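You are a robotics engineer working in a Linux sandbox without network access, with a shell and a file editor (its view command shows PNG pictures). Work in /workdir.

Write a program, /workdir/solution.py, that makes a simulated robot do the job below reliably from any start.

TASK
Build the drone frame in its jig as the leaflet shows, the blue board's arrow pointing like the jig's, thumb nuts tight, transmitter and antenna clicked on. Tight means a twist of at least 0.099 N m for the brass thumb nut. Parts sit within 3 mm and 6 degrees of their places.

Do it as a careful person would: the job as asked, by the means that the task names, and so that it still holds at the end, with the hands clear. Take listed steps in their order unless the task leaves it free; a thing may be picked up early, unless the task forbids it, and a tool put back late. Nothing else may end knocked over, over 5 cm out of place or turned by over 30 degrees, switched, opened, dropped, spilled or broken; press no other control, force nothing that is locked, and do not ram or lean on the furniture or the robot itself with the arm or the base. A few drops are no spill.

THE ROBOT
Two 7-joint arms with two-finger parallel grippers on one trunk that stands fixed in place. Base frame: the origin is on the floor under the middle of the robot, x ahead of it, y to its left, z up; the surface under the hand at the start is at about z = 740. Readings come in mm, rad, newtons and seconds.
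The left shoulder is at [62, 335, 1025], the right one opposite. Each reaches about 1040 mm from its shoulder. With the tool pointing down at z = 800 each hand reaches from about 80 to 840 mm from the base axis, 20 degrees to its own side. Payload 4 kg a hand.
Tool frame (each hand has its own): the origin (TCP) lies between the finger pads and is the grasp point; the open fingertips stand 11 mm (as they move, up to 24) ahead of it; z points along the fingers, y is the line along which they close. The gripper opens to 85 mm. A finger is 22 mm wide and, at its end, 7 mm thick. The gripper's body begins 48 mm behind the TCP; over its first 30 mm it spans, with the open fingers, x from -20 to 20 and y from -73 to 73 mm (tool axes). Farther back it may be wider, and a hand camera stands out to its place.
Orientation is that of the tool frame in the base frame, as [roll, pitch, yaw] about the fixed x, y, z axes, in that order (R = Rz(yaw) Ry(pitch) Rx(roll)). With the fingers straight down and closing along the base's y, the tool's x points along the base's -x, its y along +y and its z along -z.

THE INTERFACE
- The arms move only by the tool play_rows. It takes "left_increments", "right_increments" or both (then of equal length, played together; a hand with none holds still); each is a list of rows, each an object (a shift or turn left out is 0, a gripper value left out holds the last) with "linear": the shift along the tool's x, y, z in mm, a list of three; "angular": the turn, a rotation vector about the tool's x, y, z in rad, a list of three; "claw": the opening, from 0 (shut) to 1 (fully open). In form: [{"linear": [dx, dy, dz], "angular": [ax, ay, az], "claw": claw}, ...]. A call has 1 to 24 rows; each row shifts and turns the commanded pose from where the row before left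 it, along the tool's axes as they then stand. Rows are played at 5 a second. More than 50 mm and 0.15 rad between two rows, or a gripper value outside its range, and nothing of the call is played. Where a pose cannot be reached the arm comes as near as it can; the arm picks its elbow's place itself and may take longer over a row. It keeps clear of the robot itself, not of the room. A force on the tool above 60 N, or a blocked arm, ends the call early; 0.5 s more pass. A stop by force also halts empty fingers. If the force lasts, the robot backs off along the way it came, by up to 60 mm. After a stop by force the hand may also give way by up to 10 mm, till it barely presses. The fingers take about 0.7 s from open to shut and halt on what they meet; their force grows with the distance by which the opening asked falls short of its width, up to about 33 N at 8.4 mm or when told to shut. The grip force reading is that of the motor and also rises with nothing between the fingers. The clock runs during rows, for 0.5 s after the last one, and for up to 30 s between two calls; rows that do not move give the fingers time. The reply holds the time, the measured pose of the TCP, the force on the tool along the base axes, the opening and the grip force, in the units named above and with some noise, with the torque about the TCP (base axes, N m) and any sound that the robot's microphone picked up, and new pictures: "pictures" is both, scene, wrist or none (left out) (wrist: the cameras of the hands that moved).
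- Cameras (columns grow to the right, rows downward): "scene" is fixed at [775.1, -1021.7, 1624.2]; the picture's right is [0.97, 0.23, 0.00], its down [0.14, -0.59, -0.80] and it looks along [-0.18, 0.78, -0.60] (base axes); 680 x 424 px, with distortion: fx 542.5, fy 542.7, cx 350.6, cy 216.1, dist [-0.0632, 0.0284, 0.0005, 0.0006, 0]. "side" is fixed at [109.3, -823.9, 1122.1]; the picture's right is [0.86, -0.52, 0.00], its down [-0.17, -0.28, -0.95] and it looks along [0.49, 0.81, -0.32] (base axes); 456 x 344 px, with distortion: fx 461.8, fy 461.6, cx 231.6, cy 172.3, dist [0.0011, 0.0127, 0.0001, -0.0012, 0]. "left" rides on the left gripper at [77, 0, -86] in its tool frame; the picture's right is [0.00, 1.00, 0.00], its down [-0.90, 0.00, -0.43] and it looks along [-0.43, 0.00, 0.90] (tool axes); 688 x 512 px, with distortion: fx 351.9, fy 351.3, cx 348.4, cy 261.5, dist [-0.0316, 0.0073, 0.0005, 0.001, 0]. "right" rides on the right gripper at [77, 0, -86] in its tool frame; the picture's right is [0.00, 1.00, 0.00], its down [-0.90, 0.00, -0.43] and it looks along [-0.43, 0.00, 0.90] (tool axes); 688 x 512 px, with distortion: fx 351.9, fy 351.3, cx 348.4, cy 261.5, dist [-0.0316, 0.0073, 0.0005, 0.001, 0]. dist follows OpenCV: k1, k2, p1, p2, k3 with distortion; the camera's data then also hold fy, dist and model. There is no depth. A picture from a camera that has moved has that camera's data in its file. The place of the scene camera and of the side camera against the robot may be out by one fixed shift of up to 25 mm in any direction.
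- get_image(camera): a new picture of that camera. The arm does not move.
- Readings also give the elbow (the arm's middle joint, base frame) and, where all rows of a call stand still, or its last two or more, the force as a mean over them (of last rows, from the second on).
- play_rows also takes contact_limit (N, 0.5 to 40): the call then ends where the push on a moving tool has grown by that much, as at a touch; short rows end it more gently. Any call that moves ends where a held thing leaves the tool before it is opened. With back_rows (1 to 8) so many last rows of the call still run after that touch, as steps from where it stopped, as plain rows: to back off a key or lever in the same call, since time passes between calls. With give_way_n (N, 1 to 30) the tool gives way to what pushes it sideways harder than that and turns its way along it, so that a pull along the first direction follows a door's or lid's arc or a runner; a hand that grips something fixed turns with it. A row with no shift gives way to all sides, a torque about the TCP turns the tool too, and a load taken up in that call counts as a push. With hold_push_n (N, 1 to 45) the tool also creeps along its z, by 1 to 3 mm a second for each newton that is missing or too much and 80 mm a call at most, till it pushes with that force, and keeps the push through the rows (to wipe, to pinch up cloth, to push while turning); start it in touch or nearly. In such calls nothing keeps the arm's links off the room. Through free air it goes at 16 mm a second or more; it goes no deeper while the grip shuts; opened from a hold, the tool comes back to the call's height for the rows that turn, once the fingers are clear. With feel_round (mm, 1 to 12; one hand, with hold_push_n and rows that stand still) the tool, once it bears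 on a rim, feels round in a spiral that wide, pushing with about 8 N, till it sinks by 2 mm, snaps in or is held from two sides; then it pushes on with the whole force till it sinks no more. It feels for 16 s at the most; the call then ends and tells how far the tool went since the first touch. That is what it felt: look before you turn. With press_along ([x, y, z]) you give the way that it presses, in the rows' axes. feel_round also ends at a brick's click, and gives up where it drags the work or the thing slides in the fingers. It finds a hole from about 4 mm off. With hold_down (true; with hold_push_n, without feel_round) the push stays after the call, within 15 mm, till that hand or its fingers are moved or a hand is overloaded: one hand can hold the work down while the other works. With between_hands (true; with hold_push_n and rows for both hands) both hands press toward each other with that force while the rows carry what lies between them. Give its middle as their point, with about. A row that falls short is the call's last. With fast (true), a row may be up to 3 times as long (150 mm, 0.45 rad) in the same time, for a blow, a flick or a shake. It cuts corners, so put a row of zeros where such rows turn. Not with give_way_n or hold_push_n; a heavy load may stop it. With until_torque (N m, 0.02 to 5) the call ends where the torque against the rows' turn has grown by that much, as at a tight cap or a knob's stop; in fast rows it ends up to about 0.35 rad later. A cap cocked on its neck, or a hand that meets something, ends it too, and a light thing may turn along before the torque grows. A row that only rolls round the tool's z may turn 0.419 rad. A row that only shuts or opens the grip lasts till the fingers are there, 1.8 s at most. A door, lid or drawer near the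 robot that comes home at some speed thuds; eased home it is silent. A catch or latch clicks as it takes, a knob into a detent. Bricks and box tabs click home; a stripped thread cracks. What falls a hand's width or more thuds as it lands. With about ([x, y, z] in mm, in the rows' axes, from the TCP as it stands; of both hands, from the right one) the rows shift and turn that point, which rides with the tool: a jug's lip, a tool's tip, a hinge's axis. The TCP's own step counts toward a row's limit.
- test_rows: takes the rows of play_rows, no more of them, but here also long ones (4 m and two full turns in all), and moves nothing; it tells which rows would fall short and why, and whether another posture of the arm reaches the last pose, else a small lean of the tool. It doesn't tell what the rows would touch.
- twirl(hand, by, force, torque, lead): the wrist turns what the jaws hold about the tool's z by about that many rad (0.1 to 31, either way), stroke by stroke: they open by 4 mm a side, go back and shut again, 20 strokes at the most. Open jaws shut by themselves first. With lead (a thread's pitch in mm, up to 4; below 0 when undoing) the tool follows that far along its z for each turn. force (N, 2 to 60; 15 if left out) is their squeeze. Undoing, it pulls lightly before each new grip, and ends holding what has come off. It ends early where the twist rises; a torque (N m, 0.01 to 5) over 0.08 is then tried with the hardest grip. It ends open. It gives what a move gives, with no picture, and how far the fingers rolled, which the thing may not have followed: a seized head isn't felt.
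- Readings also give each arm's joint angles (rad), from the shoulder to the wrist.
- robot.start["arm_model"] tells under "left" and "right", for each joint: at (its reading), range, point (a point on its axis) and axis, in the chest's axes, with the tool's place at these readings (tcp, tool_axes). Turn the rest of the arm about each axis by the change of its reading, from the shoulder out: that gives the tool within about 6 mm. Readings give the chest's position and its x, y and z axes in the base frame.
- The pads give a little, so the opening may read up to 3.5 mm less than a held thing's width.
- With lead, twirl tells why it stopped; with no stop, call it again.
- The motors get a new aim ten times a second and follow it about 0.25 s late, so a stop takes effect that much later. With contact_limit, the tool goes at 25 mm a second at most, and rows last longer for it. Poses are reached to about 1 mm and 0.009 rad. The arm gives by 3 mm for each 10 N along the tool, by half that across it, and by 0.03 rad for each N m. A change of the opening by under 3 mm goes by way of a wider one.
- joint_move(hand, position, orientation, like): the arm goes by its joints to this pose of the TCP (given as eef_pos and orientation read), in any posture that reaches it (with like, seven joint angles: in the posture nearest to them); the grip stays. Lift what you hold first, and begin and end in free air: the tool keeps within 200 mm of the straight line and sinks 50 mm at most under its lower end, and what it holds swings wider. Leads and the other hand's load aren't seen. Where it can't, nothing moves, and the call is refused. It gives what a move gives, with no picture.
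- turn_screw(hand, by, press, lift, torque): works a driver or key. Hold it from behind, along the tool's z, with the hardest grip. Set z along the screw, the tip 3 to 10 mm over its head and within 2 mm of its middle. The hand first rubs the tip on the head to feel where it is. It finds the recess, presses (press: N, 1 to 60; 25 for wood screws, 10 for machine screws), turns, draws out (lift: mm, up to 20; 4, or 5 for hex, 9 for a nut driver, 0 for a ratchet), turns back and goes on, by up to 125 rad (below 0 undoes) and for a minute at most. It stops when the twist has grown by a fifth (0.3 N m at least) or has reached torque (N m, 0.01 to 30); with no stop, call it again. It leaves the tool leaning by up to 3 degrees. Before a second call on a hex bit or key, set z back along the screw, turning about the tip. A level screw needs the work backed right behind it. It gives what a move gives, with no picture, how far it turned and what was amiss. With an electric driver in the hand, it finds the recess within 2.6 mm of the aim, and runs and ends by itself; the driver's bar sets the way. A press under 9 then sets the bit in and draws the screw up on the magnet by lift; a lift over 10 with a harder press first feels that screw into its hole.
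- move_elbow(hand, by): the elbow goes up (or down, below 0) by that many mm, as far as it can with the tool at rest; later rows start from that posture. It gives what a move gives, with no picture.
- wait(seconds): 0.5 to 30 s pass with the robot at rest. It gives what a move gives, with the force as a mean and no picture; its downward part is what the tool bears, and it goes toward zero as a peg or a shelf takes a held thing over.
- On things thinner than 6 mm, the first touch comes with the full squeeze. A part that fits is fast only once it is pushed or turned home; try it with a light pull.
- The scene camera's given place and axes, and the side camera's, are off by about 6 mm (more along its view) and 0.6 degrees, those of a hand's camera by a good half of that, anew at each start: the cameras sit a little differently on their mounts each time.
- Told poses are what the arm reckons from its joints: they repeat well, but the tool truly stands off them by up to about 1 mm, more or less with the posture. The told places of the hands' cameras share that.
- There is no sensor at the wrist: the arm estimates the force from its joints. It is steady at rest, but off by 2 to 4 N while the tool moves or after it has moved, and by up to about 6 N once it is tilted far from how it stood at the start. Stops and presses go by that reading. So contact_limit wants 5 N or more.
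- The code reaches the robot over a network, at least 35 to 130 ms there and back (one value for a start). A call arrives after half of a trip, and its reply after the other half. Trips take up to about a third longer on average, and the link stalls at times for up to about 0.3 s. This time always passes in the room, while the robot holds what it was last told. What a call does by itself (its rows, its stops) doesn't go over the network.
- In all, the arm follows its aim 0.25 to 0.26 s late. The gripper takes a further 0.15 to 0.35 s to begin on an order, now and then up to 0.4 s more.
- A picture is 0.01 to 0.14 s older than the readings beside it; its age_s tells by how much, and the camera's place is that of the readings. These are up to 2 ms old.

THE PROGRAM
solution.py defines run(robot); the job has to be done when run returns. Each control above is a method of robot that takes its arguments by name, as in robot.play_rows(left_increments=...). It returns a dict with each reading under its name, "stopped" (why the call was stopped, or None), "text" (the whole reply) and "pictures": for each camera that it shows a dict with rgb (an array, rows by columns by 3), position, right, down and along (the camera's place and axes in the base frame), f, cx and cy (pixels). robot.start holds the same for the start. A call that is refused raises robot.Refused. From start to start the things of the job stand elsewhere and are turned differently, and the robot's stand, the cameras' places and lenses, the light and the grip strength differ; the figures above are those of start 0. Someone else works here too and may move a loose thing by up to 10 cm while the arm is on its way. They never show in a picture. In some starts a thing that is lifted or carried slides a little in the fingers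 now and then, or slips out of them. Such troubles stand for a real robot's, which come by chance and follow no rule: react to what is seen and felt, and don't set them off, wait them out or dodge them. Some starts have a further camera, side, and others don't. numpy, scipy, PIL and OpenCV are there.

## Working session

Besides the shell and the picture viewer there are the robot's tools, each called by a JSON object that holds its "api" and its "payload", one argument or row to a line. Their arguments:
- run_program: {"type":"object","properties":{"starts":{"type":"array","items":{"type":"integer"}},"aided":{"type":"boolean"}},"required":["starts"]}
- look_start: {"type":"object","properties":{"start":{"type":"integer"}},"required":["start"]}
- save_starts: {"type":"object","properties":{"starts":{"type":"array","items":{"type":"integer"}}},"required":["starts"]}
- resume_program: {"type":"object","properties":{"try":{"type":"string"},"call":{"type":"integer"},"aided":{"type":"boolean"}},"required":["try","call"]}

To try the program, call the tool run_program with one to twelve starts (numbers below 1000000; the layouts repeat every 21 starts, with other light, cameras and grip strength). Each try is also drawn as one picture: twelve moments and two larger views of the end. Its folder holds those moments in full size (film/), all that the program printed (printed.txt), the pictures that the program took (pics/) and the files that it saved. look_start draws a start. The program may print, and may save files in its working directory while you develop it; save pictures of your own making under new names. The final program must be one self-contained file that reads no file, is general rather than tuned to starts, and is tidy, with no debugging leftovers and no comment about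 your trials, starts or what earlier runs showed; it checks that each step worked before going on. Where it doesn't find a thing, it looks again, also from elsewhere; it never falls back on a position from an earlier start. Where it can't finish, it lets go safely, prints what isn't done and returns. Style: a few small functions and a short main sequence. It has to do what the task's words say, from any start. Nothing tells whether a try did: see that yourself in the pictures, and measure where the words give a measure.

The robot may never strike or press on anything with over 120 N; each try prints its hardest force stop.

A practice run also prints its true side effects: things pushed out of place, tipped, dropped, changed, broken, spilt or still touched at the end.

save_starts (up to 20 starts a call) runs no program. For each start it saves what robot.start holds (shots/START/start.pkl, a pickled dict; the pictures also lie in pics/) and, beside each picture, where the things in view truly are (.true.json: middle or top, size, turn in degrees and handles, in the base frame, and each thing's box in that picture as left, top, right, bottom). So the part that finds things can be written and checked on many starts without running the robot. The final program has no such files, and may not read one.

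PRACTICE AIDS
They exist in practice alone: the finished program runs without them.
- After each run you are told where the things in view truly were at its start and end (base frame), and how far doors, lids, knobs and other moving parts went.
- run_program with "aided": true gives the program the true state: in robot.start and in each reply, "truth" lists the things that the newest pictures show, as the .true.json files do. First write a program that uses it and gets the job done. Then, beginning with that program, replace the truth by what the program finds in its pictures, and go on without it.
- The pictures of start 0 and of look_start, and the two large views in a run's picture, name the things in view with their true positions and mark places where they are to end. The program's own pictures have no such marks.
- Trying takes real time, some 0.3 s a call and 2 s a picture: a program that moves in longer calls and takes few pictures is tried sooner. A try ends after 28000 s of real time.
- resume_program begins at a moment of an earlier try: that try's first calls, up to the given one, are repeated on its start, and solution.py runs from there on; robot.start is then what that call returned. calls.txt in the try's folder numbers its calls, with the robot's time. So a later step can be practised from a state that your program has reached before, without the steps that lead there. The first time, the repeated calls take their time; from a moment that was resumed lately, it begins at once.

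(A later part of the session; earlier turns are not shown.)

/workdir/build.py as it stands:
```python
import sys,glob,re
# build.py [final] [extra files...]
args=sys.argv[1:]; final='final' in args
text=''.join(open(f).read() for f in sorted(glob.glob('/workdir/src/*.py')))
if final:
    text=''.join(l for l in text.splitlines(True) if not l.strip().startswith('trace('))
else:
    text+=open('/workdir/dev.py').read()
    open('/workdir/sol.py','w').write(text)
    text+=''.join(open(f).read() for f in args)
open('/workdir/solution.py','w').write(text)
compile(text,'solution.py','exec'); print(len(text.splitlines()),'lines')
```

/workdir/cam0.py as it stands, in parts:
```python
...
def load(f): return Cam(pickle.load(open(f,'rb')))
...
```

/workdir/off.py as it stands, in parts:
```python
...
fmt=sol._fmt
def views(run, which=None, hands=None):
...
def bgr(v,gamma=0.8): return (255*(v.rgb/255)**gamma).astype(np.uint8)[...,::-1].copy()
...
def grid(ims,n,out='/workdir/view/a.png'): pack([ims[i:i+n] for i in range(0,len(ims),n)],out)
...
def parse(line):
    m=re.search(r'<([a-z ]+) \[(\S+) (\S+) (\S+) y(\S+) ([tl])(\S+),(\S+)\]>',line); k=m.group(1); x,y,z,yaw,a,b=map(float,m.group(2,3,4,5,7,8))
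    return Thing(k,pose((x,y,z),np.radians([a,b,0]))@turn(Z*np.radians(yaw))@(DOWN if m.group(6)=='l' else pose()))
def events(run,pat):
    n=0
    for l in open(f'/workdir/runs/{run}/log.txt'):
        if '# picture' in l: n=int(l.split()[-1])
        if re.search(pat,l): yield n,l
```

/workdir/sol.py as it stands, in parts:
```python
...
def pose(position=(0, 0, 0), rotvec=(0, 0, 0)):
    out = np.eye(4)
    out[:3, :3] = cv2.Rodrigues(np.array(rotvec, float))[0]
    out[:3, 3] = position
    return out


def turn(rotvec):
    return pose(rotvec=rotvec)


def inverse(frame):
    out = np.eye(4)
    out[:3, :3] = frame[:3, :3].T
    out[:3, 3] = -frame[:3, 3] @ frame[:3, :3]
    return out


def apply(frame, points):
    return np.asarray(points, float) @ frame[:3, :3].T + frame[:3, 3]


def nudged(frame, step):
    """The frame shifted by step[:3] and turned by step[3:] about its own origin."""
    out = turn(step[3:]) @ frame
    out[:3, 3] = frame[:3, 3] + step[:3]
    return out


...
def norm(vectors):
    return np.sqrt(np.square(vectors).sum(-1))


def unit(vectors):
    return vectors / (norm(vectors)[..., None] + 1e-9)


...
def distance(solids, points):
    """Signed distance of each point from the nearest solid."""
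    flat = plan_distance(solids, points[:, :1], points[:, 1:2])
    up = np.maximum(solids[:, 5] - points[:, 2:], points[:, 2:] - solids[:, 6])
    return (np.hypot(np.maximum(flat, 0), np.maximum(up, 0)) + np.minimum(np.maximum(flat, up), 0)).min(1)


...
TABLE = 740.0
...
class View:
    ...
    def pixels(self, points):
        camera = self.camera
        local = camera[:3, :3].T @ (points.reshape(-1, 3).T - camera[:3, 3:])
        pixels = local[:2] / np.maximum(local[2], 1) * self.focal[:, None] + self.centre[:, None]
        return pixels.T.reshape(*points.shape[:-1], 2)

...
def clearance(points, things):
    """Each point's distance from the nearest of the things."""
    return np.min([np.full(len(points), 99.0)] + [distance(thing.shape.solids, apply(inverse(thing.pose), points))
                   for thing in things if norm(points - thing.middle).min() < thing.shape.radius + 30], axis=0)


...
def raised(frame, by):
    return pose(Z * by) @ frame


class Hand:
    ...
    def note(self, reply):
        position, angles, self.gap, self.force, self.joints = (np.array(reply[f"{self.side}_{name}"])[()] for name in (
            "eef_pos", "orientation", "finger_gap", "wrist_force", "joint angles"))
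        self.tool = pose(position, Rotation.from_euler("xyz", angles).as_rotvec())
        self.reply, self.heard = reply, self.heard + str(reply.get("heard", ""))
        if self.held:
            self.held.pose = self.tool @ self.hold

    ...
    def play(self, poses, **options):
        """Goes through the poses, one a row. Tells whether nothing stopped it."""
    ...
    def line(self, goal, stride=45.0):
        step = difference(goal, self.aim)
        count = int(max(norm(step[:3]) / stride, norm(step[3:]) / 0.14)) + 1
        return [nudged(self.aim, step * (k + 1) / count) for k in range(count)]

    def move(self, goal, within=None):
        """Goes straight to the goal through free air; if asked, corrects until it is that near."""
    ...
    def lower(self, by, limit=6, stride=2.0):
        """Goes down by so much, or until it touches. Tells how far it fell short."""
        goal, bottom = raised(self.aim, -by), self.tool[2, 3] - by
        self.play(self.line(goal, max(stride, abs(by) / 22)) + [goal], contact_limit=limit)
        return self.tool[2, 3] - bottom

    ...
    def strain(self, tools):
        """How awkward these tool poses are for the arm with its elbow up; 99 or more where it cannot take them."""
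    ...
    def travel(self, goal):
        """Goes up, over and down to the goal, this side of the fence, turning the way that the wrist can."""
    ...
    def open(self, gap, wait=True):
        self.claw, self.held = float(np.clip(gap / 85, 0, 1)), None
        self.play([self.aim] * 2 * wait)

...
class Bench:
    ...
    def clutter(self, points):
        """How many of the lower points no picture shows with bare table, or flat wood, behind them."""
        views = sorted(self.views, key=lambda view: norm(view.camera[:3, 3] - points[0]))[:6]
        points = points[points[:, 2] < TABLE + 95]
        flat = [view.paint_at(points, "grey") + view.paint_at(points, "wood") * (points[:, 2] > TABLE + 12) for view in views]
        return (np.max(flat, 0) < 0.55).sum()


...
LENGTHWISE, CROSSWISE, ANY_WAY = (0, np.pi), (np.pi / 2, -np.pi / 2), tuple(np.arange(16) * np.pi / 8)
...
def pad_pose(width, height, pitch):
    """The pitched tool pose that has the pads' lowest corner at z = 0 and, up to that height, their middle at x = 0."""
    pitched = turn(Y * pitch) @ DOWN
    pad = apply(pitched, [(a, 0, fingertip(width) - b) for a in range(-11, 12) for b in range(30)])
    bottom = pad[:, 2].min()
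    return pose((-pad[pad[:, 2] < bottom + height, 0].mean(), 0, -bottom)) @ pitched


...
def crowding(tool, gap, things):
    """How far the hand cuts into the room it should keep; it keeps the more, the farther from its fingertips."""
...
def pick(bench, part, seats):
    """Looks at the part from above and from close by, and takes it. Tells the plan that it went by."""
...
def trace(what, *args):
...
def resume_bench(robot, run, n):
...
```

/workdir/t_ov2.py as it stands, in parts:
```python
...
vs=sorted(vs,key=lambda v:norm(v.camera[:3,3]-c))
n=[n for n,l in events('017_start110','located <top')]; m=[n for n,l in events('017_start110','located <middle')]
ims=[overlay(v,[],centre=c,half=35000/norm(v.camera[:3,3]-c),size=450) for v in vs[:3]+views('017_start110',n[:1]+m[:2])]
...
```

View /workdir/view/a.png

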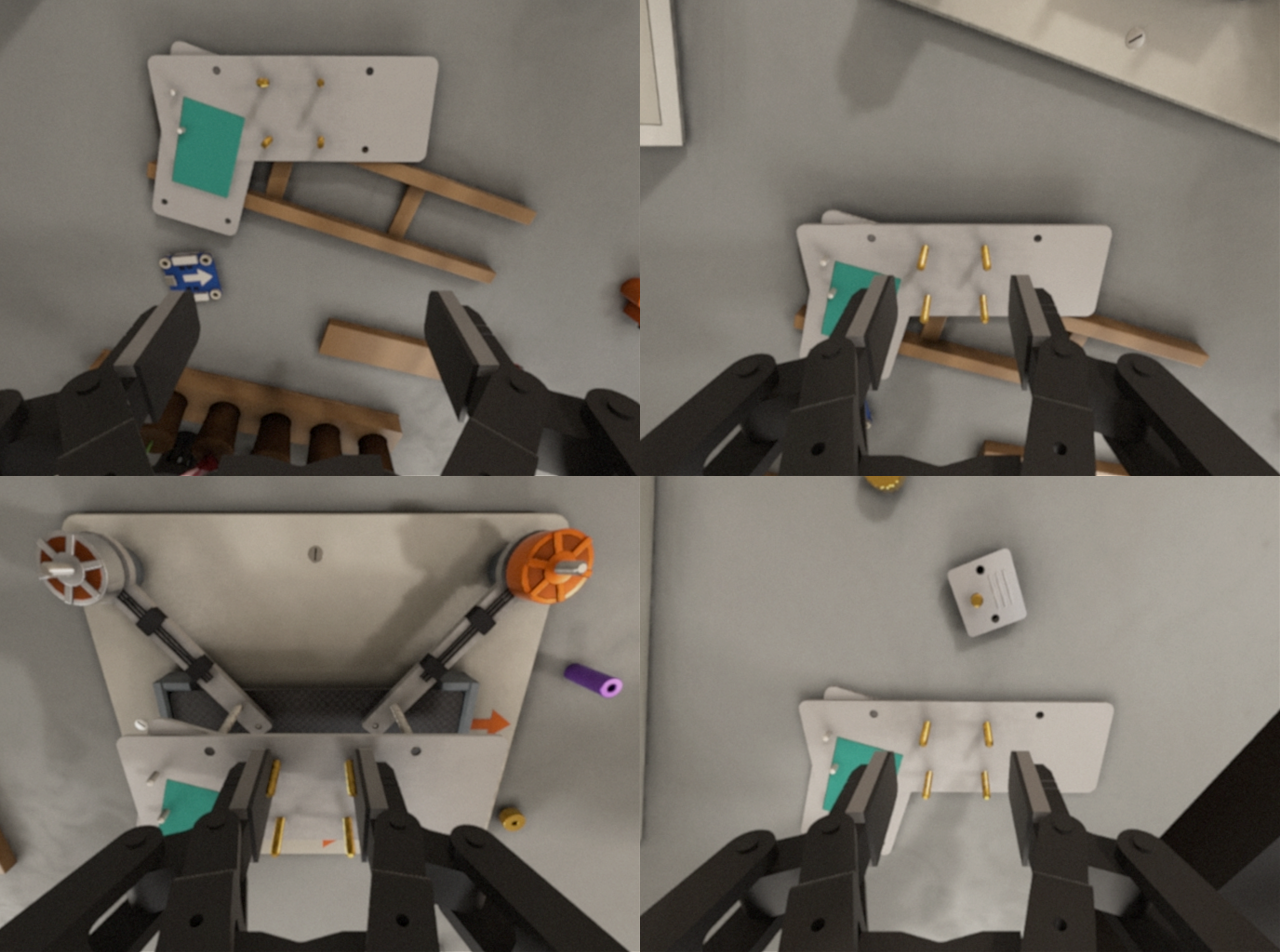

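```bash
cd /workdir && export OMP_NUM_THREADS=1 OPENBLAS_NUM_THREADS=1 && python - <<'E'
from off import *
import json
for s in (148,149,152,154,157,165,166,167):
    d=pickle.load(open(f'runs/018_start{s}/state00.pkl','rb')); L={k:p for k,p,_ in d['loose']}
    if 'middle plate' in L and 'top plate' in L: print(s,fmt(L['middle plate']),fmt(L['top plate']),'rel',fmt(inverse(L['middle plate'])@L['top plate']),len(d['loose']))
    else: print(s,'missing',len(d['loose']))
f=glob.glob('shots/*/pics/*scene*.true.json')[0]; print(str(json.load(open(f)))[:700])
E
grep -c candidate runs/018_start159/log.txt; grep -E "calibrated|TROUBLE|candidate" runs/018_start159/log.txt | head -12 | cut -c1-160; for s in 148 149 152 154 157 165 166 167; do head -1 runs/018_start$s/log.txt | cut -c1-60; done
```

```text
148 [633.33 219.98 753.93 y23.3 t-0.2,0.6] [659.58 241.63 752.36 y-78.2 t-0.2,0.1] rel [32.69 9.47 -1.25 y-101.5 t-0.2,-0.4] 20
149 [677.67 335.05 753.73 y-162.8 t0.1,-0.3] [722.55 372.01 752.69 y-91.4 t-0.2,-0.2] rel [-53.78 -22.07 -1.40 y71.5 t0.3,-0.3] 20
152 [716.80 282.12 753.94 y104.6 t-0.6,0.2] [717.09 331.18 752.05 y-88.7 t0.0,-0.1] rel [47.41 -12.68 -1.41 y166.6 t-0.4,-0.5] 20
154 [724.35 338.73 753.44 y-17.8 t0.0,-0.1] [763.75 331.77 752.48 y-102.8 t-0.0,-0.0] rel [39.64 5.43 -1.04 y-85.0 t-0.1,0.1] 20
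157 [585.06 259.56 753.79 y-164.0 t-1.1,-0.2] [599.56 307.61 751.96 y-80.6 t-0.3,1.0] rel [-27.19 -42.22 -1.01 y83.4 t-1.1,-0.9] 19
165 [760.41 111.67 754.33 y97.8 t-0.4,-0.2] [746.67 155.87 752.65 y86.1 t-0.2,-0.6] rel [45.66 7.62 -1.35 y-11.7 t-0.4,-0.1] 20
166 [682.50 186.30 752.58 y-133.8 t3.2,0.8] [732.52 248.81 754.69 y92.9 t3.7,0.4] rel [-79.75 -7.23 -0.74 y-133.2 t-0.0,0.6] 19
167 [650.59 314.34 752.44 y-155.0 t-0.2,0.2] [651.20 324.23 751.43 y-81.7 t-0.1,0.1] rel [-4.74 -8.70 -0.97 y73.2 t-0.1,0.1] 20
{'time_s': 0.0, 'things': [{'name': 'bottom plate', 'centre': [398.0, 135.0, 770.0], 'size': [160.0, 58.0, 50.0], 'yaw': -28.0, 'tilt': 3, 'foot_top_z': [740.0, 799.0], 'box': [367, 214, 425, 278]}, {'name': 'middle plate', 'centre': [394.0, 369.0, 751.0], 'size': [158.0, 56.0, 22.0], 'yaw': -99.0, 'tilt': 0, 'foot_top_z': [740.0, 762.0], 'box': [289, 292, 368, 360]}, {'name': 'top plate', 'centre': [721.0, 332.0, 754.0], 'size': [104.0, 56.0, 4.0], 'yaw': -97.0, 'tilt': 0, 'foot_top_z': [752.0, 756.0], 'box': [198, 212, 249, 250]}, {'name': 'orange motor arm', 'centre': [655.0, -123.0, 757.0], 'size': [123.0, 30.0, 35.0], 'yaw': -116.0, 'tilt': 0, 'foot_top_z': [740.0, 775.0], 'box': [346, 
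21
   43.1 candidate <jig [810.46 167.68 748.03 y138.5 t0.5,-0.7]> 0.07 3
   43.1 candidate <jig [846.83 151.25 740.98 y172.1 t-0.1,0.4]> 0.06 3
   43.1 candidate <jig [848.81 -136.84 771.74 y-62.0 t10.8,6.4]> 0.19 1
   70.8 candidate <jig [812.70 165.85 751.03 y140.1 t-5.5,-0.6]> 0.08 3
   70.8 candidate <jig [846.57 149.60 746.19 y165.3 t-1.1,-1.1]> 0.06 3
   70.8 candidate <jig [705.12 340.69 740.28 y83.9 t0.0,2.1]> 0.03 3
   70.8 candidate <jig [556.53 379.08 779.33 y131.8 t-14.5,-2.3]> 0.03 2
   70.8 candidate <jig [852.24 -132.84 777.66 y-68.2 t14.1,10.0]> 0.23 1
   70.8 TROUBLE the jig is not found
  105.5 candidate <jig [861.08 170.22 741.56 y156.1 t-1.4,0.3]> 0.05 3
  105.5 candidate <jig [846.12 148.37 751.31 y166.4 t-2.7,3.0]> 0.06 3
  105.5 candidate <jig [855.84 -122.19 798.22 y-83.0 t24.8,1.8]> 0.20 1
    2.3    . r move_elbow {'by': 150} [541.90 -306.90 997.20
    5.4    . r 24  [500.00 -503.40 940.40 y-0.0 l0.1,0.1] e(
    5.5    . r 24  [499.30 -502.70 982.20 y0.0 l-0.0,0.1] e(
    5.4    . r 24  [498.90 -503.50 978.80 y-0.2 l-0.2,0.1] e
    1.4    . r move_elbow {'by': 150} [426.70 -171.00 1068.7
    2.5    . r move_elbow {'by': 150} [467.50 -275.90 1075.5
    2.9    . r move_elbow {'by': 150} [480.20 -255.20 1035.4
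    5.4    . r 24  [499.70 -503.80 940.20 y0.0 l0.1,-0.1] e(
```

```bash
cd /workdir && (dmesg 2>/dev/null | grep -i -E "oom|killed" | tail -3); cat > p_sep.py <<'E'


def fresh_bench(robot):
    import glob
    for f in glob.glob("/workdir/runs/018_start*/state00.pkl"):
        L = {k: p for k, p, _ in _pk.load(open(f, "rb"))["loose"]}
        T = {t["name"]: t for t in robot.start["truth"]}
        if norm(L["top plate"][:2, 3] - T["top plate"]["centre"][:2]) < 4:
            b = resume_bench(robot, f.split("/")[-2], 0)
            for h in b.hands:
                h.claw = 1.0
            return b
def tell(robot, what, *hands):
    T = {t["name"]: t for t in robot.get_image(camera="scene")["truth"]}
    try:
        m, t = T["middle plate"], T["top plate"]
        rel = apply(turn(-Z * np.radians(m["yaw"])), np.subtract(t["centre"], m["centre"]))
        s = f"rel {rel.round().tolist()} yaw {t['yaw']-m['yaw']:.0f} tilt {m['tilt']},{t['tilt']} foot {m['foot_top_z'][0]:.0f},{t['foot_top_z'][0]:.0f}"
    except KeyError:
        s = "unseen"
    r = hands[0].reply
    trace("EXP", what, s, *[f"F{r[h.side+'_wrist_force']} T{r[h.side+'_wrist_torque']} g{r[h.side+'_finger_gap']}" for h in hands])
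def run(robot):
    bench = fresh_bench(robot)
    mid, top = (next(p for p in bench.loose if p.kind == k) for k in ("middle plate", "top plate"))
    rel = inverse(mid.pose) @ top.pose
    a = pick(bench, mid, []).hand
    b = next(h for h in bench.hands if h is not a)
    grip = inverse(a.hold)
    spots = apply(rel, [(x, y, 2) for x in (-46, 46) for y in range(-20, 21, 5)])
    spot = spots[np.argmax(distance(mid.shape.solids, spots) + norm(spots - grip[:3, 3]) / 5)]
    u = unit((spot - grip[:3, 3]) * (1, 1, 0))
    others = [t for t in bench.things if t not in (mid, top)]
    skin = np.r_[mid.shape.skin[::3], apply(rel, top.shape.skin[::3])]
    yaw = np.arctan2(u[1], u[0])
    press = pose(spot, Z * yaw) @ pad_pose(0, 1, 0.6)
    places = np.array([pose((x, y, TABLE + 1.4), Z * w) for x, y, w in product(range(330, 620, 25), range(-250, 251, 25), ANY_WAY)])
    costs = a.strain(places @ grip) + b.strain(places @ press) - 2 * np.sign(b.shoulder[1]) * (places[:, 1, :3] @ u)
    for place in places[np.argsort(costs)]:
        ground = apply(place, skin) * (1, 1, 0) + Z * (TABLE + 1)
        if clearance(ground, others).min() > 12 and bench.clutter(ground) < 3 and crowding(place @ press, 0, others) < 4:
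            break
    trace("EXP", "place", place, grip, spot)
    a.travel(raised(place, 12) @ grip); a.lower(16); tell(robot, "down", a, b)
    b.open(0, wait=False)
    b.travel(place @ press @ pose(-Z * 25)); b.move(raised(place @ press, 5)); b.lower(10)
    b.play([b.aim] * 6, hold_push_n=35, hold_down=True, press_along=(-b.aim[2, :3]).tolist())
    tell(robot, "pressed", b, a)
    a.held, home = None, a.aim
    for k in range(3):
        a.play(a.line(raised(a.aim, 4), 1) + [raised(a.aim, 4)] * 2); tell(robot, "lift", a, b)
    a.play(a.line(home, 3)); tell(robot, "back", a, b)
    for k in range(3):
        g = nudged(a.aim, np.r_[0, 0, 0, 0, 0, 0.06])
        a.play([g] * 3); tell(robot, "twist", a, b)
    a.play(a.line(home, 3)); tell(robot, "back", a, b)
    for k in range(5):
        g = pose(-4 * place[:3, :3] @ u) @ a.aim
        a.play(a.line(g, 1) + [g] * 2); tell(robot, "pull", a, b)
E
python build.py p_sep.py
```

```text
1615 lines
```

{"api": "run_program", "payload": {
  "starts": [149,154,165],
  "aided": true
}}

```text
start 149: the program ran to its end; ended at 71 s after 54 calls; force stops 0; side effects: fr mid is still touched; fr top is still touched; picture: runs/019_start149/film.png
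truly, at the start (base frame, mm): bottom plate middle [452.0, 237.0, 770.0], turned 2.0 degrees; middle plate middle [677.0, 336.0, 764.0], turned -163.0 degrees; top plate middle [722.0, 372.0, 754.0], turned -91.0 degrees; orange motor arm middle [606.0, -320.0, 757.0], turned -180.0 degrees; orange motor arm middle [463.0, 103.0, 757.0], turned 91.0 degrees; silver motor arm middle [611.0, -119.0, 757.0], turned -94.0 degrees; silver motor arm middle [788.0, -167.0, 757.0], turned -6.0 degrees; purple spacer middle [526.0, -270.0, 755.0], turned 9.0 degrees; purple spacer middle [616.0, -232.0, 763.0], turned -147.0 degrees; purple spacer middle [336.0, -163.0, 755.0], turned 170.0 degrees; purple spacer middle [669.0, -55.0, 755.0], turned 61.0 degrees; red speed controller middle [460.0, 493.0, 754.0], turned -89.0 degrees; blue flight controller middle [722.0, 474.0, 744.0], turned -157.0 degrees; orange camera middle [371.0, 389.0, 750.0], turned 101.0 degrees; brass thumb nut middle [445.0, -26.0, 745.0], turned -102.0 degrees; brass thumb nut middle [421.0, -86.0, 745.0], turned 153.0 degrees
truly, at the end (base frame, mm): bottom plate middle [452.0, 237.0, 770.0], turned 2.0 degrees; middle plate middle [327.0, -241.0, 753.0], turned 46.0 degrees; top plate middle [305.0, -295.0, 742.0], turned 117.0 degrees; orange motor arm middle [606.0, -320.0, 757.0], turned -180.0 degrees; orange motor arm middle [463.0, 103.0, 757.0], turned 91.0 degrees; silver motor arm middle [611.0, -119.0, 757.0], turned -94.0 degrees; silver motor arm middle [788.0, -167.0, 757.0], turned -6.0 degrees; purple spacer middle [526.0, -270.0, 755.0], turned 9.0 degrees; purple spacer middle [616.0, -232.0, 763.0], turned -147.0 degrees; purple spacer middle [336.0, -163.0, 755.0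], turned 170.0 degrees; purple spacer middle [669.0, -55.0, 755.0], turned 61.0 degrees; red speed controller middle [460.0, 493.0, 754.0], turned -89.0 degrees; blue flight controller middle [722.0, 474.0, 744.0], turned -157.0 degrees; orange camera middle [371.0, 389.0, 750.0], turned 101.0 degrees; brass thumb nut middle [445.0, -26.0, 745.0], turned -102.0 degrees; brass thumb nut middle [421.0, -86.0, 745.0], turned 153.0 degrees

start 154: the program ran to its end; ended at 63 s after 47 calls; force stops 0; side effects: fr mid is still touched; fr top is still touched; picture: runs/019_start154/film.png
truly, at the start (base frame, mm): bottom plate middle [455.0, 236.0, 765.0], turned 84.0 degrees; middle plate middle [724.0, 339.0, 764.0], turned -18.0 degrees; top plate middle [764.0, 332.0, 754.0], turned -103.0 degrees; orange motor arm middle [352.0, -297.0, 757.0], turned 54.0 degrees; orange motor arm middle [653.0, -112.0, 757.0], turned -45.0 degrees; silver motor arm middle [694.0, -377.0, 757.0], turned 20.0 degrees; silver motor arm middle [426.0, -1.0, 757.0], turned 141.0 degrees; purple spacer middle [720.0, -304.0, 763.0], turned 3.0 degrees; purple spacer middle [582.0, -339.0, 755.0], turned -134.0 degrees; purple spacer middle [496.0, -131.0, 755.0], turned 89.0 degrees; purple spacer middle [447.0, -213.0, 755.0], turned 162.0 degrees; red speed controller middle [523.0, 498.0, 754.0], turned -113.0 degrees; blue flight controller middle [722.0, 233.0, 749.0], turned -165.0 degrees; orange camera middle [838.0, 484.0, 750.0], turned -7.0 degrees; brass thumb nut middle [488.0, -340.0, 745.0], turned 120.0 degrees; brass thumb nut middle [733.0, -215.0, 747.0], turned 43.0 degrees
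truly, at the end (base frame, mm): bottom plate middle [455.0, 236.0, 765.0], turned 84.0 degrees; middle plate middle [378.0, -143.0, 753.0], turned -112.0 degrees; top plate middle [368.0, -182.0, 742.0], turned 163.0 degrees; orange motor arm middle [352.0, -297.0, 757.0], turned 54.0 degrees; orange motor arm middle [653.0, -112.0, 757.0], turned -45.0 degrees; silver motor arm middle [694.0, -377.0, 757.0], turned 20.0 degrees; silver motor arm middle [426.0, -1.0, 757.0], turned 141.0 degrees; purple spacer middle [720.0, -304.0, 763.0], turned 3.0 degrees; purple spacer middle [582.0, -339.0, 755.0], turned -134.0 degrees; purple spacer middle [496.0, -131.0, 755.0], turned 89.0 degrees; purple spacer middle [447.0, -213.0, 755.0], turned 162.0 degrees; red speed controller middle [523.0, 498.0, 754.0], turned -113.0 degrees; blue flight controller middle [722.0, 233.0, 749.0], turned -165.0 degrees; orange camera middle [838.0, 484.0, 750.0], turned -7.0 degrees; brass thumb nut middle [488.0, -340.0, 745.0], turned 120.0 degrees; brass thumb nut middle [733.0, -215.0, 747.0], turned 43.0 degrees

start 165: the program ran to its end; ended at 65 s after 48 calls; force stops 0; side effects: fr mid is still touched; fr top is still touched; picture: runs/019_start165/film.png
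truly, at the start (base frame, mm): bottom plate middle [495.0, 96.0, 765.0], turned -91.0 degrees; middle plate middle [761.0, 112.0, 765.0], turned 98.0 degrees; top plate middle [747.0, 156.0, 754.0], turned -94.0 degrees; orange motor arm middle [412.0, -66.0, 757.0], turned 6.0 degrees; orange motor arm middle [668.0, -297.0, 757.0], turned -86.0 degrees; silver motor arm middle [580.0, -286.0, 757.0], turned -51.0 degrees; silver motor arm middle [772.0, -297.0, 757.0], turned -78.0 degrees; purple spacer middle [448.0, -416.0, 755.0], turned -151.0 degrees; purple spacer middle [769.0, -475.0, 763.0], turned 117.0 degrees; purple spacer middle [712.0, -360.0, 755.0], turned -108.0 degrees; purple spacer middle [508.0, -276.0, 755.0], turned -84.0 degrees; red speed controller middle [496.0, 365.0, 754.0], turned -102.0 degrees; blue flight controller middle [461.0, 259.0, 744.0], turned -36.0 degrees; orange camera middle [833.0, 299.0, 750.0], turned 106.0 degrees; brass thumb nut middle [582.0, -520.0, 745.0], turned 162.0 degrees; brass thumb nut middle [742.0, -168.0, 754.0], turned -154.0 degrees
truly, at the end (base frame, mm): bottom plate middle [495.0, 96.0, 765.0], turned -91.0 degrees; middle plate middle [451.0, -168.0, 757.0], turned -87.0 degrees; top plate middle [461.0, -213.0, 744.0], turned 81.0 degrees; orange motor arm middle [412.0, -66.0, 757.0], turned 6.0 degrees; orange motor arm middle [668.0, -297.0, 757.0], turned -86.0 degrees; silver motor arm middle [580.0, -286.0, 757.0], turned -51.0 degrees; silver motor arm middle [772.0, -297.0, 757.0], turned -78.0 degrees; purple spacer middle [448.0, -416.0, 755.0], turned -151.0 degrees; purple spacer middle [769.0, -475.0, 763.0], turned 117.0 degrees; purple spacer middle [712.0, -360.0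, 755.0], turned -108.0 degrees; purple spacer middle [508.0, -276.0, 755.0], turned -84.0 degrees; red speed controller middle [496.0, 365.0, 754.0], turned -102.0 degrees; blue flight controller middle [461.0, 259.0, 744.0], turned -36.0 degrees; orange camera middle [833.0, 299.0, 750.0], turned 106.0 degrees; brass thumb nut middle [582.0, -520.0, 745.0], turned 162.0 degrees; brass thumb nut middle [742.0, -168.0, 754.0], turned -154.0 degrees
```

```bash
cd /workdir && for s in 149 154 165; do echo == $s; grep -E "EXP|hold_push" runs/019_start$s/log.txt | sed -E 's/ q\[[^]]*\]//; s/, /,/g; s/\.0([],])/\1/g' | cut -c1-210; done
```

```text
== 149
   28.1 EXP place [330.00 -250.00 741.40 y45.0 t0,0] [-15.56 0.00 29.55 y180.0 l0,-0] [-49.44,-72.05,0.35]
   39.6 EXP down rel [-54,-23,-11] yaw 72 tilt 1,0 foot 741,740 F[-0.4,-0.2,-0.7] T[0.2,0.04,0.04] g34.0 F[-0.8,1.5,-0.6] T[-0.11,-0.22,0.04] g85.2
   48.3    . r 6 {'hold_push_n': 35,'hold_down': True} [347.40 -340.60 767.20 y-70.1 l32.8,11.6] e(0.30 -0.20 -0.50 0.62 -0.03 -0.28) g0.0 F[-1.9,-0.3,36.3]  
   48.3 EXP pressed rel [-54,-23,-11] yaw 72 tilt 1,0 foot 741,740 F[-1.9,-0.3,36.3] T[0.1,0.12,0.45] g0.0 F[0.9,-1,-2] T[0.24,0.11,-0.04] g34.0
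   50.4 EXP lift rel [-54,-22,-11] yaw 71 tilt 2,1 foot 741,740 F[2.7,-5,-7.7] T[0.45,0.27,0.01] g34.0 F[-1.9,0,36.3] T[0.12,0.06,0.41] g0.0
   52.5 EXP lift rel [-53,-21,-12] yaw 71 tilt 2,2 foot 742,740 F[3.3,-6.6,-11.6] T[0.49,0.34,0.05] g34.4 F[-2.7,0.6,36.3] T[0.16,-0.07,0.36] g0.0
   54.6 EXP lift rel [-53,-22,-13] yaw 71 tilt 4,3 foot 743,740 F[2.4,-5.9,-13.9] T[0.5,0.32,0.02] g34.4 F[-2.5,1.4,37] T[0.23,-0.06,0.38] g0.0
   56.3 EXP back rel [-53,-22,-11] yaw 71 tilt 2,1 foot 742,740 F[-1.4,3,-1.2] T[0.03,-0.01,0.03] g34.4 F[-2.4,1.6,36.3] T[0.13,-0.14,0.3] g0.0
   57.5 EXP twist rel [-54,-21,-11] yaw 71 tilt 2,1 foot 741,740 F[-2.6,2,-2.5] T[-0.09,0.12,-0.26] g34.4 F[-1.5,1.4,36.6] T[0.04,-0.02,0.4] g0.0
   58.8 EXP twist rel [-54,-21,-11] yaw 72 tilt 1,0 foot 741,740 F[-2.4,1.6,-2.4] T[0.04,0.19,-0.25] g34.0 F[-1.4,1.2,37.2] T[0,-0.04,0.4] g0.0
   60.1 EXP twist rel [-54,-23,-11] yaw 72 tilt 1,0 foot 741,740 F[-3.1,2.7,-1.7] T[0.22,0.26,-0.23] g34.0 F[-1.4,1.1,36.9] T[-0.04,-0.08,0.36] g0.0
   61.2 EXP back rel [-54,-23,-11] yaw 72 tilt 1,0 foot 741,740 F[1.2,1.2,-2] T[0.21,0.02,0.16] g34.0 F[-2.5,0.5,36.2] T[0.05,-0.17,0.12] g0.0
   63.1 EXP pull rel [-54,-23,-11] yaw 72 tilt 1,0 foot 741,740 F[3.5,-5.3,-3.4] T[0.22,0.11,0.08] g34.0 F[-2,1.5,35.7] T[0.03,-0.07,0.27] g0.0
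   65.0 EXP pull rel [-53,-22,-11] yaw 72 tilt 1,0 foot 741,740 F[5.8,-11.1,-7] T[0.24,0.21,0.06] g34.0 F[-2.9,2.2,36.5] T[0.29,-0.16,0.16] g0.0
   66.9 EXP pull rel [-53,-21,-11] yaw 71 tilt 1,0 foot 741,740 F[6.3,-13.8,-7.4] T[0.27,0.26,0.08] g34.4 F[-3.7,6.3,33.7] T[0.35,-0.16,0.15] g0.0
   68.7 EXP pull rel [-53,-22,-11] yaw 71 tilt 1,0 foot 741,740 F[6.9,-17,-8.3] T[0.31,0.22,0.02] g34.4 F[-3.7,9,34.3] T[0.37,-0.02,0.18] g0.0
   70.6 EXP pull rel [-54,-22,-11] yaw 71 tilt 1,0 foot 741,740 F[8.4,-19.5,-9.2] T[0.37,0.3,0.03] g34.4 F[-5,11.6,33.1] T[0.57,0.02,0.11] g0.0
== 154
   21.7 EXP place [380.00 -150.00 741.40 y-112.5 t0,0] [-15.26 -0.00 29.26 y0.0 l-0,-0] [55.53,53.01,0.85]
   31.9 EXP down rel [40,5,-10] yaw 276 tilt 1,1 foot 741,740 F[2.3,-1.6,2.1] T[0.18,0.31,0.11] g34.1 F[-0.9,0.2,-1.1] T[-0.08,-0.2,-0.01] g85.3
   40.6    . r 6 {'hold_push_n': 35,'hold_down': True} [408.70 -226.40 767.30 y-75.4 l33.7,8.6] e(-0.10 0.00 -0.60 0.53 -0.21 0.17) g0.0 F[-4.1,-4,35]  
   40.6 EXP pressed rel [40,5,-11] yaw 275 tilt 1,0 foot 741,740 F[-4.1,-4,35] T[0.29,0.16,0] g0.0 F[3,0.2,0.2] T[-0.2,0.32,0.12] g34.1
   42.7 EXP lift rel [39,5,-11] yaw 275 tilt 1,1 foot 741,740 F[4.6,-2.4,-6.3] T[-0.05,0.48,0.13] g34.1 F[-4,-3.2,35] T[0.28,0.15,0.01] g0.0
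   44.8 EXP lift rel [39,5,-13] yaw 275 tilt 4,3 foot 740,740 F[5.3,-2.8,-7] T[-0.17,0.54,0.08] g34.1 F[-3.9,-2.2,35.3] T[0.31,0.16,0.05] g0.0
   46.8 EXP lift rel [39,5,-14] yaw 275 tilt 5,5 foot 740,740 F[3.9,-3.6,-6] T[0.13,0.44,-0.02] g34.1 F[-3.6,-1.7,37.1] T[0.26,0.15,0.03] g0.0
   48.5 EXP back rel [40,6,-11] yaw 275 tilt 1,1 foot 741,740 F[1.7,0.5,4.1] T[0.1,0.17,0.39] g34.1 F[-3,-0.8,36.5] T[0.07,0.16,0.04] g0.0
   49.8 EXP twist rel [40,5,-10] yaw 275 tilt 1,1 foot 741,740 F[-3,1.4,2.4] T[0.09,0.16,-0.25] g34.1 F[-2.5,-1,36.4] T[0.11,0.07,0.09] g0.0
   51.1 EXP twist rel [39,5,-11] yaw 275 tilt 1,1 foot 741,740 F[-0.2,-0.5,1.1] T[0.25,0.8,-0.16] g34.1 F[-1.6,-1.3,35.8] T[0.19,0.1,0.06] g0.0
   52.4 EXP twist rel [40,6,-11] yaw 275 tilt 1,0 foot 741,740 F[-1.7,2.2,0.4] T[0.11,0.42,-0.31] g34.1 F[-0.5,-1.6,35.8] T[0.22,0.17,0.12] g0.0
   53.4 EXP back rel [39,5,-11] yaw 275 tilt 0,0 foot 741,740 F[4.4,0.2,-1.2] T[0.05,0.04,0.66] g34.1 F[-0.8,-1.3,36.2] T[0.11,0.1,-0.06] g0.0
   55.3 EXP pull rel [39,5,-10] yaw 275 tilt 0,0 foot 741,740 F[6.9,-6.5,-1.7] T[0.16,0.13,0.72] g34.1 F[-1.4,-1,36] T[0.13,0.09,-0.03] g0.0
   57.2 EXP pull rel [40,5,-11] yaw 275 tilt 1,0 foot 741,740 F[7.9,-8.1,-3.3] T[0,0.23,0.46] g34.1 F[-1.6,1,35.9] T[0.28,0.24,0.06] g0.0
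   59.1 EXP pull rel [40,6,-11] yaw 275 tilt 1,1 foot 741,740 F[6.2,-12,-4.9] T[0.13,0.02,0.53] g34.1 F[-2.7,3.2,34.6] T[0.47,0.2,0.06] g0.0
   61.0 EXP pull rel [40,5,-11] yaw 275 tilt 1,1 foot 741,740 F[6.2,-14.9,-4.5] T[0.22,-0.14,0.37] g34.1 F[-3,6.1,35.5] T[0.34,0.22,0.11] g0.0
   62.9 EXP pull rel [40,5,-11] yaw 275 tilt 1,1 foot 741,740 F[8.7,-16.8,-5.2] T[-0.03,0.34,0.24] g34.1 F[-2.9,8.7,33.8] T[0.55,0.29,0.11] g0.0
== 165
   24.4 EXP place [455.00 -175.00 741.40 y-90.0 t0,0] [18.05 -0.00 32.16 y180.0 l0,11.5] [94.75,17.91,0.64]
   35.5 EXP down rel [46,7,-12] yaw 168 tilt 1,1 foot 741,740 F[-0.5,-0.2,0.1] T[0.37,0.08,0.01] g34.0 F[0.2,-0.3,-1] T[0.24,0.02,-0.06] g85.2
   44.0    . r 6 {'hold_push_n': 35,'hold_down': True} [474.00 -273.50 767.20 y-76.5 l34,7.8] e(0.30 0.30 -1.10 0.73 -0.12 0.26) g0.0 F[-5.5,-1.5,35]  
   44.0 EXP pressed rel [46,7,-12] yaw 168 tilt 2,1 foot 741,740 F[-5.5,-1.5,35] T[0.17,0.54,0.26] g0.0 F[2.2,-0.3,-1.7] T[0,-0.01,0.07] g34.0
   46.0 EXP lift rel [45,8,-13] yaw 168 tilt 4,3 foot 741,740 F[2.7,-1.5,-4.7] T[0.12,0.01,0.14] g34.0 F[-5,-1.2,34.8] T[0.24,0.49,0.19] g0.0
   48.0 EXP lift rel [44,8,-15] yaw 169 tilt 6,6 foot 742,739 F[2.1,-3,-5.4] T[0.3,-0.19,0.1] g34.0 F[-3.6,-0.1,34.5] T[0.27,0.44,0.25] g0.0
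   50.1 EXP lift rel [44,8,-17] yaw 169 tilt 9,9 foot 743,739 F[3.1,-2.2,-4.7] T[0.02,-0.13,0.11] g34.0 F[-3.5,1.3,35] T[0.3,0.4,0.32] g0.0
   51.8 EXP back rel [45,8,-12] yaw 169 tilt 3,2 foot 741,740 F[1.7,3.1,0.7] T[-0.16,0.22,-0.11] g34.0 F[-2.4,0.8,34.3] T[0.22,0.25,0.25] g0.0
   53.0 EXP twist rel [45,8,-12] yaw 168 tilt 2,2 foot 741,740 F[-2.1,0.7,-2] T[0.17,0.23,-0.46] g34.0 F[-2.2,0,34.2] T[0.38,0.18,0.25] g0.0
   54.2 EXP twist rel [46,9,-12] yaw 169 tilt 2,1 foot 741,740 F[-2.2,-0.3,-3] T[0.21,0.23,-0.37] g34.0 F[-1.5,0.2,34.3] T[0.32,0.29,0.3] g0.0
   55.4 EXP twist rel [45,9,-12] yaw 169 tilt 2,1 foot 741,740 F[-2.5,1.7,0.5] T[-0.1,0.04,-0.24] g33.5 F[-1.1,0.2,34.2] T[0.32,0.28,0.24] g0.0
   56.4 EXP back rel [45,9,-13] yaw 169 tilt 2,2 foot 741,740 F[6.1,1.4,-2.3] T[0.15,0.27,0.56] g34.0 F[-0.8,0.8,34.3] T[0.33,0.35,0.21] g0.0
   58.2 EXP pull rel [45,8,-12] yaw 169 tilt 3,2 foot 741,740 F[7.1,-4.5,-4.1] T[0,0.22,0.47] g34.0 F[-1.1,1,34.5] T[0.3,0.29,0.21] g0.0
   60.0 EXP pull rel [45,7,-13] yaw 168 tilt 3,3 foot 741,740 F[6.8,-8.5,-4.4] T[-0.15,0.19,0.31] g34.0 F[-1.4,2.5,34.5] T[0.64,0.61,0.23] g0.0
   61.8 EXP pull rel [45,8,-12] yaw 169 tilt 3,2 foot 741,740 F[7,-11.2,-5.6] T[-0.03,0.22,0.06] g34.0 F[-1.4,3.7,34.6] T[0.56,0.63,0.44] g0.0
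   63.6 EXP pull rel [44,8,-13] yaw 169 tilt 3,3 foot 741,740 F[6.8,-14.3,-6.6] T[-0.11,0.4,0.03] g34.0 F[-2,6.7,34.2] T[0.52,0.41,0.31] g0.0
   65.4 EXP pull rel [45,8,-13] yaw 168 tilt 3,3 foot 741,740 F[5.7,-17.2,-6.4] T[-0.12,0.23,0.05] g34.0 F[-2.4,8.8,34.5] T[0.56,0.38,0.28] g0.0
```

```bash
cd /workdir && export OMP_NUM_THREADS=1 OPENBLAS_NUM_THREADS=1 && cat > t_x.py <<'E'
from off import *
import json
ims=[]
for s in (148,149,152,154,157,165,166,167):
    run=f'018_start{s}'
    n,l=next(events(run,'located <middle')); t=parse(l); v=views(run,[n])[0]
    g=np.stack(np.meshgrid(np.arange(-130,130,.65),-np.arange(-100,100,.65)),-1); P=apply(t.pose,np.c_[g.reshape(-1,2),np.full(g.size//2,2)])
    im=cv2.remap(bgr(v),np.float32(v.pixels(P)).reshape(g.shape).copy(),None,cv2.INTER_CUBIC); cv2.putText(im,f'{s} L{s%21}',(5,18),0,.6,(0,255,255),2); ims.append(im)
grid(ims,3)
seen={}
for f in glob.glob('shots/*/pics/*scene*.true.json'):
    s=int(f.split('/')[1]); T={t['name']:t for t in json.load(open(f))['things']}
    if 'middle plate' in T and 'top plate' in T:
        m,t=T['middle plate'],T['top plate']; rel=apply(turn(-Z*np.radians(m['yaw'])),np.subtract(t['centre'],m['centre']))
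        if norm(rel)<140: seen[s%21]=f"{s%21}: rel {rel[:2].round()} yaw {(t['yaw']-m['yaw'])%180:.0f} tilt {m['tilt']},{t['tilt']} z {m['foot_top_z']} {t['foot_top_z']}"
for k in sorted(seen): print(seen[k])
E
python t_x.py; python -c "import mujoco" 2>&1 | tail -1
```

```text
1: rel [33. 10.] yaw 79 tilt 1,0 z [753.0, 777.0] [752.0, 756.0]
2: rel [-54. -22.] yaw 72 tilt 1,0 z [753.0, 776.0] [752.0, 756.0]
5: rel [ 48. -12.] yaw 167 tilt 0,0 z [753.0, 777.0] [752.0, 756.0]
6: rel [ -48. -119.] yaw 168 tilt 0,0 z [752.0, 775.0] [752.0, 756.0]
7: rel [40.  6.] yaw 95 tilt 0,0 z [753.0, 776.0] [752.0, 756.0]
8: rel [ 27. -65.] yaw 44 tilt 1,0 z [752.0, 777.0] [752.0, 756.0]
9: rel [77. 80.] yaw 94 tilt 16,0 z [740.0, 777.0] [752.0, 756.0]
10: rel [-27. -42.] yaw 83 tilt 1,0 z [753.0, 777.0] [752.0, 756.0]
12: rel [ 22. -64.] yaw 142 tilt 5,0 z [749.0, 780.0] [752.0, 756.0]
13: rel [-58.  67.] yaw 14 tilt 2,0 z [749.0, 777.0] [752.0, 756.0]
14: rel [-78. -99.] yaw 19 tilt 1,0 z [749.0, 775.0] [752.0, 756.0]
16: rel [16. 14.] yaw 7 tilt 0,0 z [753.0, 776.0] [752.0, 756.0]
17: rel [-24.  37.] yaw 129 tilt 1,0 z [753.0, 777.0] [752.0, 756.0]
18: rel [46.  8.] yaw 168 tilt 1,0 z [753.0, 777.0] [752.0, 756.0]
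19: rel [-79.  -9.] yaw 47 tilt 3,4 z [749.0, 778.0] [750.0, 762.0]
```

View /workdir/view/a.png

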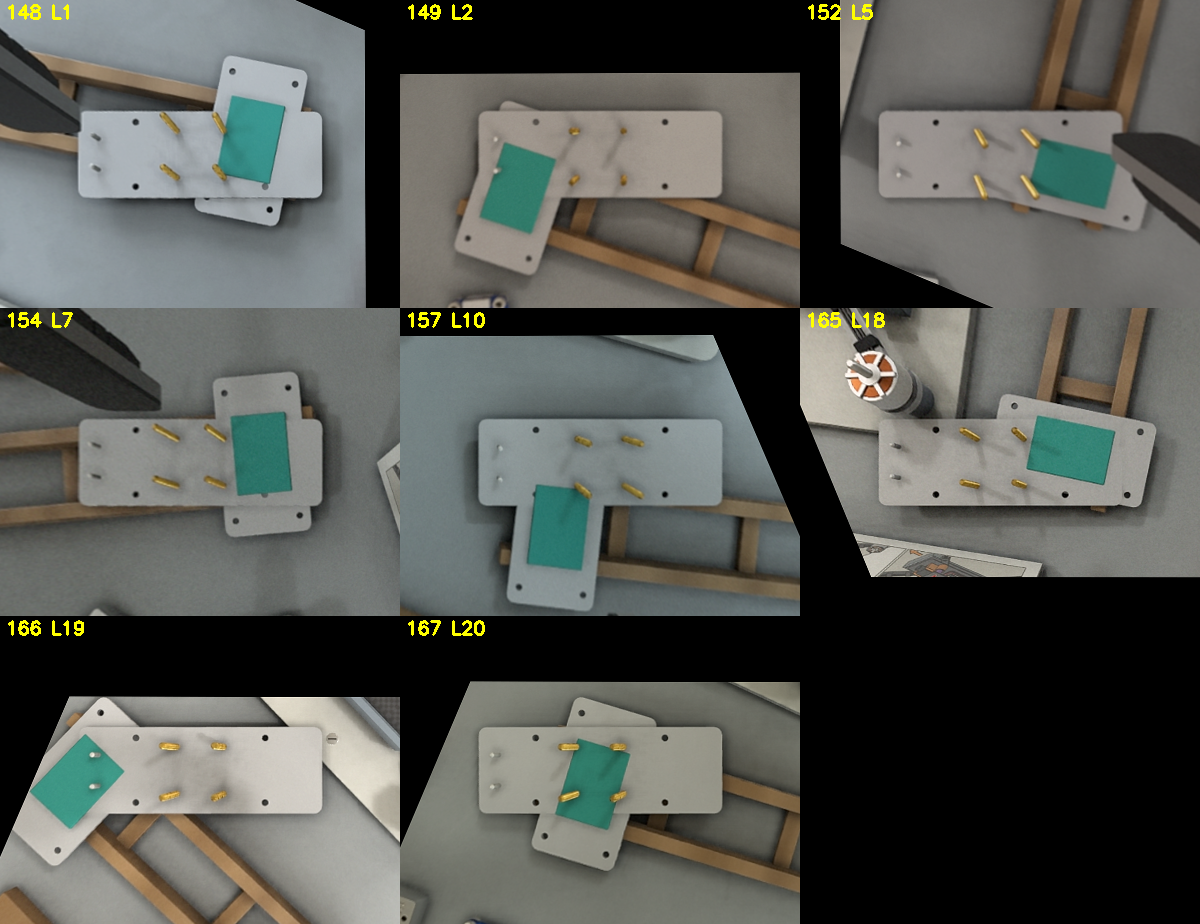

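```bash
cd /workdir && python - <<'E'
s=open('p_sep.py').read()
s=s[:s.index('    for k in range(3):\n        a.play(a.line(raised')]
s=s.replace('hold_push_n=35','hold_push_n=42')
s+='''    for k in range(9):
        g = pose(-8 * place[:3, :3] @ u) @ a.aim
        ok = a.play(a.line(g, 2) + [g] * 3); tell(robot, "pull", a, b)
        if not ok and not a.reply["stopped"]:
            a.aim = g
        if norm(a.force) > 45 or a.reply["stopped"]:
            break
    for k in range(2):
        a.note(robot.wait(seconds=25)); tell(robot, "wait", a, b)
'''
open('p_sep.py','w').write(s)
E
python build.py p_sep.py
```

```text
1614 lines
```

{"api": "run_program", "payload": {
  "starts": [157,166],
  "aided": true
}}

```text
start 157: the program ran to its end; ended at 107 s after 42 calls; force stops 0; side effects: fr top is still touched; picture: runs/020_start157/film.png
truly, at the start (base frame, mm): bottom plate middle [389.0, 275.0, 777.0], turned -158.0 degrees; middle plate middle [585.0, 260.0, 765.0], turned -164.0 degrees; top plate middle [599.0, 308.0, 754.0], turned -81.0 degrees; orange motor arm middle [392.0, 35.0, 757.0], turned 114.0 degrees; orange motor arm middle [464.0, -179.0, 757.0], turned 0.0 degrees; silver motor arm middle [692.0, -157.0, 757.0], turned -52.0 degrees; silver motor arm middle [865.0, -249.0, 757.0], turned -153.0 degrees; purple spacer middle [635.0, -292.0, 763.0], turned -154.0 degrees; purple spacer middle [556.0, -174.0, 755.0], turned 149.0 degrees; purple spacer middle [479.0, -9.0, 755.0], turned 59.0 degrees; purple spacer middle [731.0, -416.0, 755.0], turned 135.0 degrees; red speed controller middle [589.0, 423.0, 754.0], turned -98.0 degrees; blue flight controller middle [983.0, 415.0, 744.0], turned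 124.0 degrees; orange camera middle [812.0, 335.0, 750.0], turned -102.0 degrees; brass thumb nut middle [618.0, -125.0, 745.0], turned 90.0 degrees; brass thumb nut middle [771.0, -308.0, 745.0], turned 44.0 degrees
truly, at the end (base frame, mm): bottom plate middle [348.0, 294.0, 771.0], turned -108.0 degrees; middle plate middle [485.0, 230.0, 761.0], turned 27.0 degrees; top plate middle [479.0, 181.0, 746.0], turned 109.0 degrees; orange motor arm middle [392.0, 35.0, 757.0], turned 114.0 degrees; orange motor arm middle [464.0, -179.0, 757.0], turned 0.0 degrees; silver motor arm middle [692.0, -157.0, 757.0], turned -52.0 degrees; silver motor arm middle [865.0, -249.0, 757.0], turned -153.0 degrees; purple spacer middle [635.0, -292.0, 763.0], turned -154.0 degrees; purple spacer middle [556.0, -174.0, 755.0], turned 149.0 degrees; purple spacer middle [479.0, -9.0, 755.0], turned 59.0 degrees; purple spacer middle [731.0, -416.0, 755.0], turned 135.0 degrees; red speed controller middle [589.0, 423.0, 754.0], turned -98.0 degrees; blue flight controller middle [983.0, 415.0, 744.0], turned 124.0 degrees; orange camera middle [812.0, 335.0, 750.0], turned -102.0 degrees; brass thumb nut middle [618.0, -125.0, 745.0], turned 90.0 degrees; brass thumb nut middle [771.0, -308.0, 745.0], turned 44.0 degrees

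start 166: the program ran to its end; ended at 113 s after 44 calls; force stops 0; side effects: fr mid is still touched; picture: runs/020_start166/film.png
truly, at the start (base frame, mm): bottom plate middle [436.0, 299.0, 765.0], turned 77.0 degrees; middle plate middle [683.0, 186.0, 764.0], turned -134.0 degrees; top plate middle [732.0, 249.0, 756.0], turned -87.0 degrees; orange motor arm middle [555.0, -190.0, 757.0], turned 160.0 degrees; orange motor arm middle [649.0, -233.0, 757.0], turned -91.0 degrees; silver motor arm middle [404.0, -17.0, 757.0], turned -90.0 degrees; silver motor arm middle [802.0, -279.0, 757.0], turned 2.0 degrees; purple spacer middle [414.0, -235.0, 755.0], turned 36.0 degrees; purple spacer middle [792.0, -386.0, 755.0], turned 110.0 degrees; purple spacer middle [718.0, -19.0, 764.0], turned 154.0 degrees; purple spacer middle [362.0, -263.0, 755.0], turned -78.0 degrees; red speed controller middle [569.0, 364.0, 754.0], turned -90.0 degrees; blue flight controller middle [558.0, 256.0, 753.0], turned -139.0 degrees; orange camera middle [907.0, 432.0, 750.0], turned -28.0 degrees; brass thumb nut middle [556.0, -137.0, 747.0], turned 179.0 degrees; brass thumb nut middle [701.0, 56.0, 754.0], turned 70.0 degrees
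truly, at the end (base frame, mm): bottom plate middle [436.0, 299.0, 765.0], turned 77.0 degrees; middle plate middle [321.0, -36.0, 755.0], turned 115.0 degrees; top plate middle [361.0, -107.0, 744.0], turned 159.0 degrees; orange motor arm middle [555.0, -190.0, 757.0], turned 160.0 degrees; orange motor arm middle [649.0, -233.0, 757.0], turned -91.0 degrees; silver motor arm middle [404.0, -17.0, 757.0], turned -90.0 degrees; silver motor arm middle [802.0, -279.0, 757.0], turned 2.0 degrees; purple spacer middle [414.0, -235.0, 755.0], turned 36.0 degrees; purple spacer middle [792.0, -386.0, 755.0], turned 110.0 degrees; purple spacer middle [718.0, -19.0, 764.0], turned 154.0 degrees; purple spacer middle [362.0, -263.0, 755.0], turned -78.0 degrees; red speed controller middle [569.0, 364.0, 754.0], turned -90.0 degrees; blue flight controller middle [558.0, 256.0, 753.0], turned -139.0 degrees; orange camera middle [907.0, 432.0, 750.0], turned -28.0 degrees; brass thumb nut middle [701.0, 56.0, 754.0], turned 70.0 degrees; brass thumb nut middle [482.0, -462.0, 745.0], turned -8.0 degrees
```

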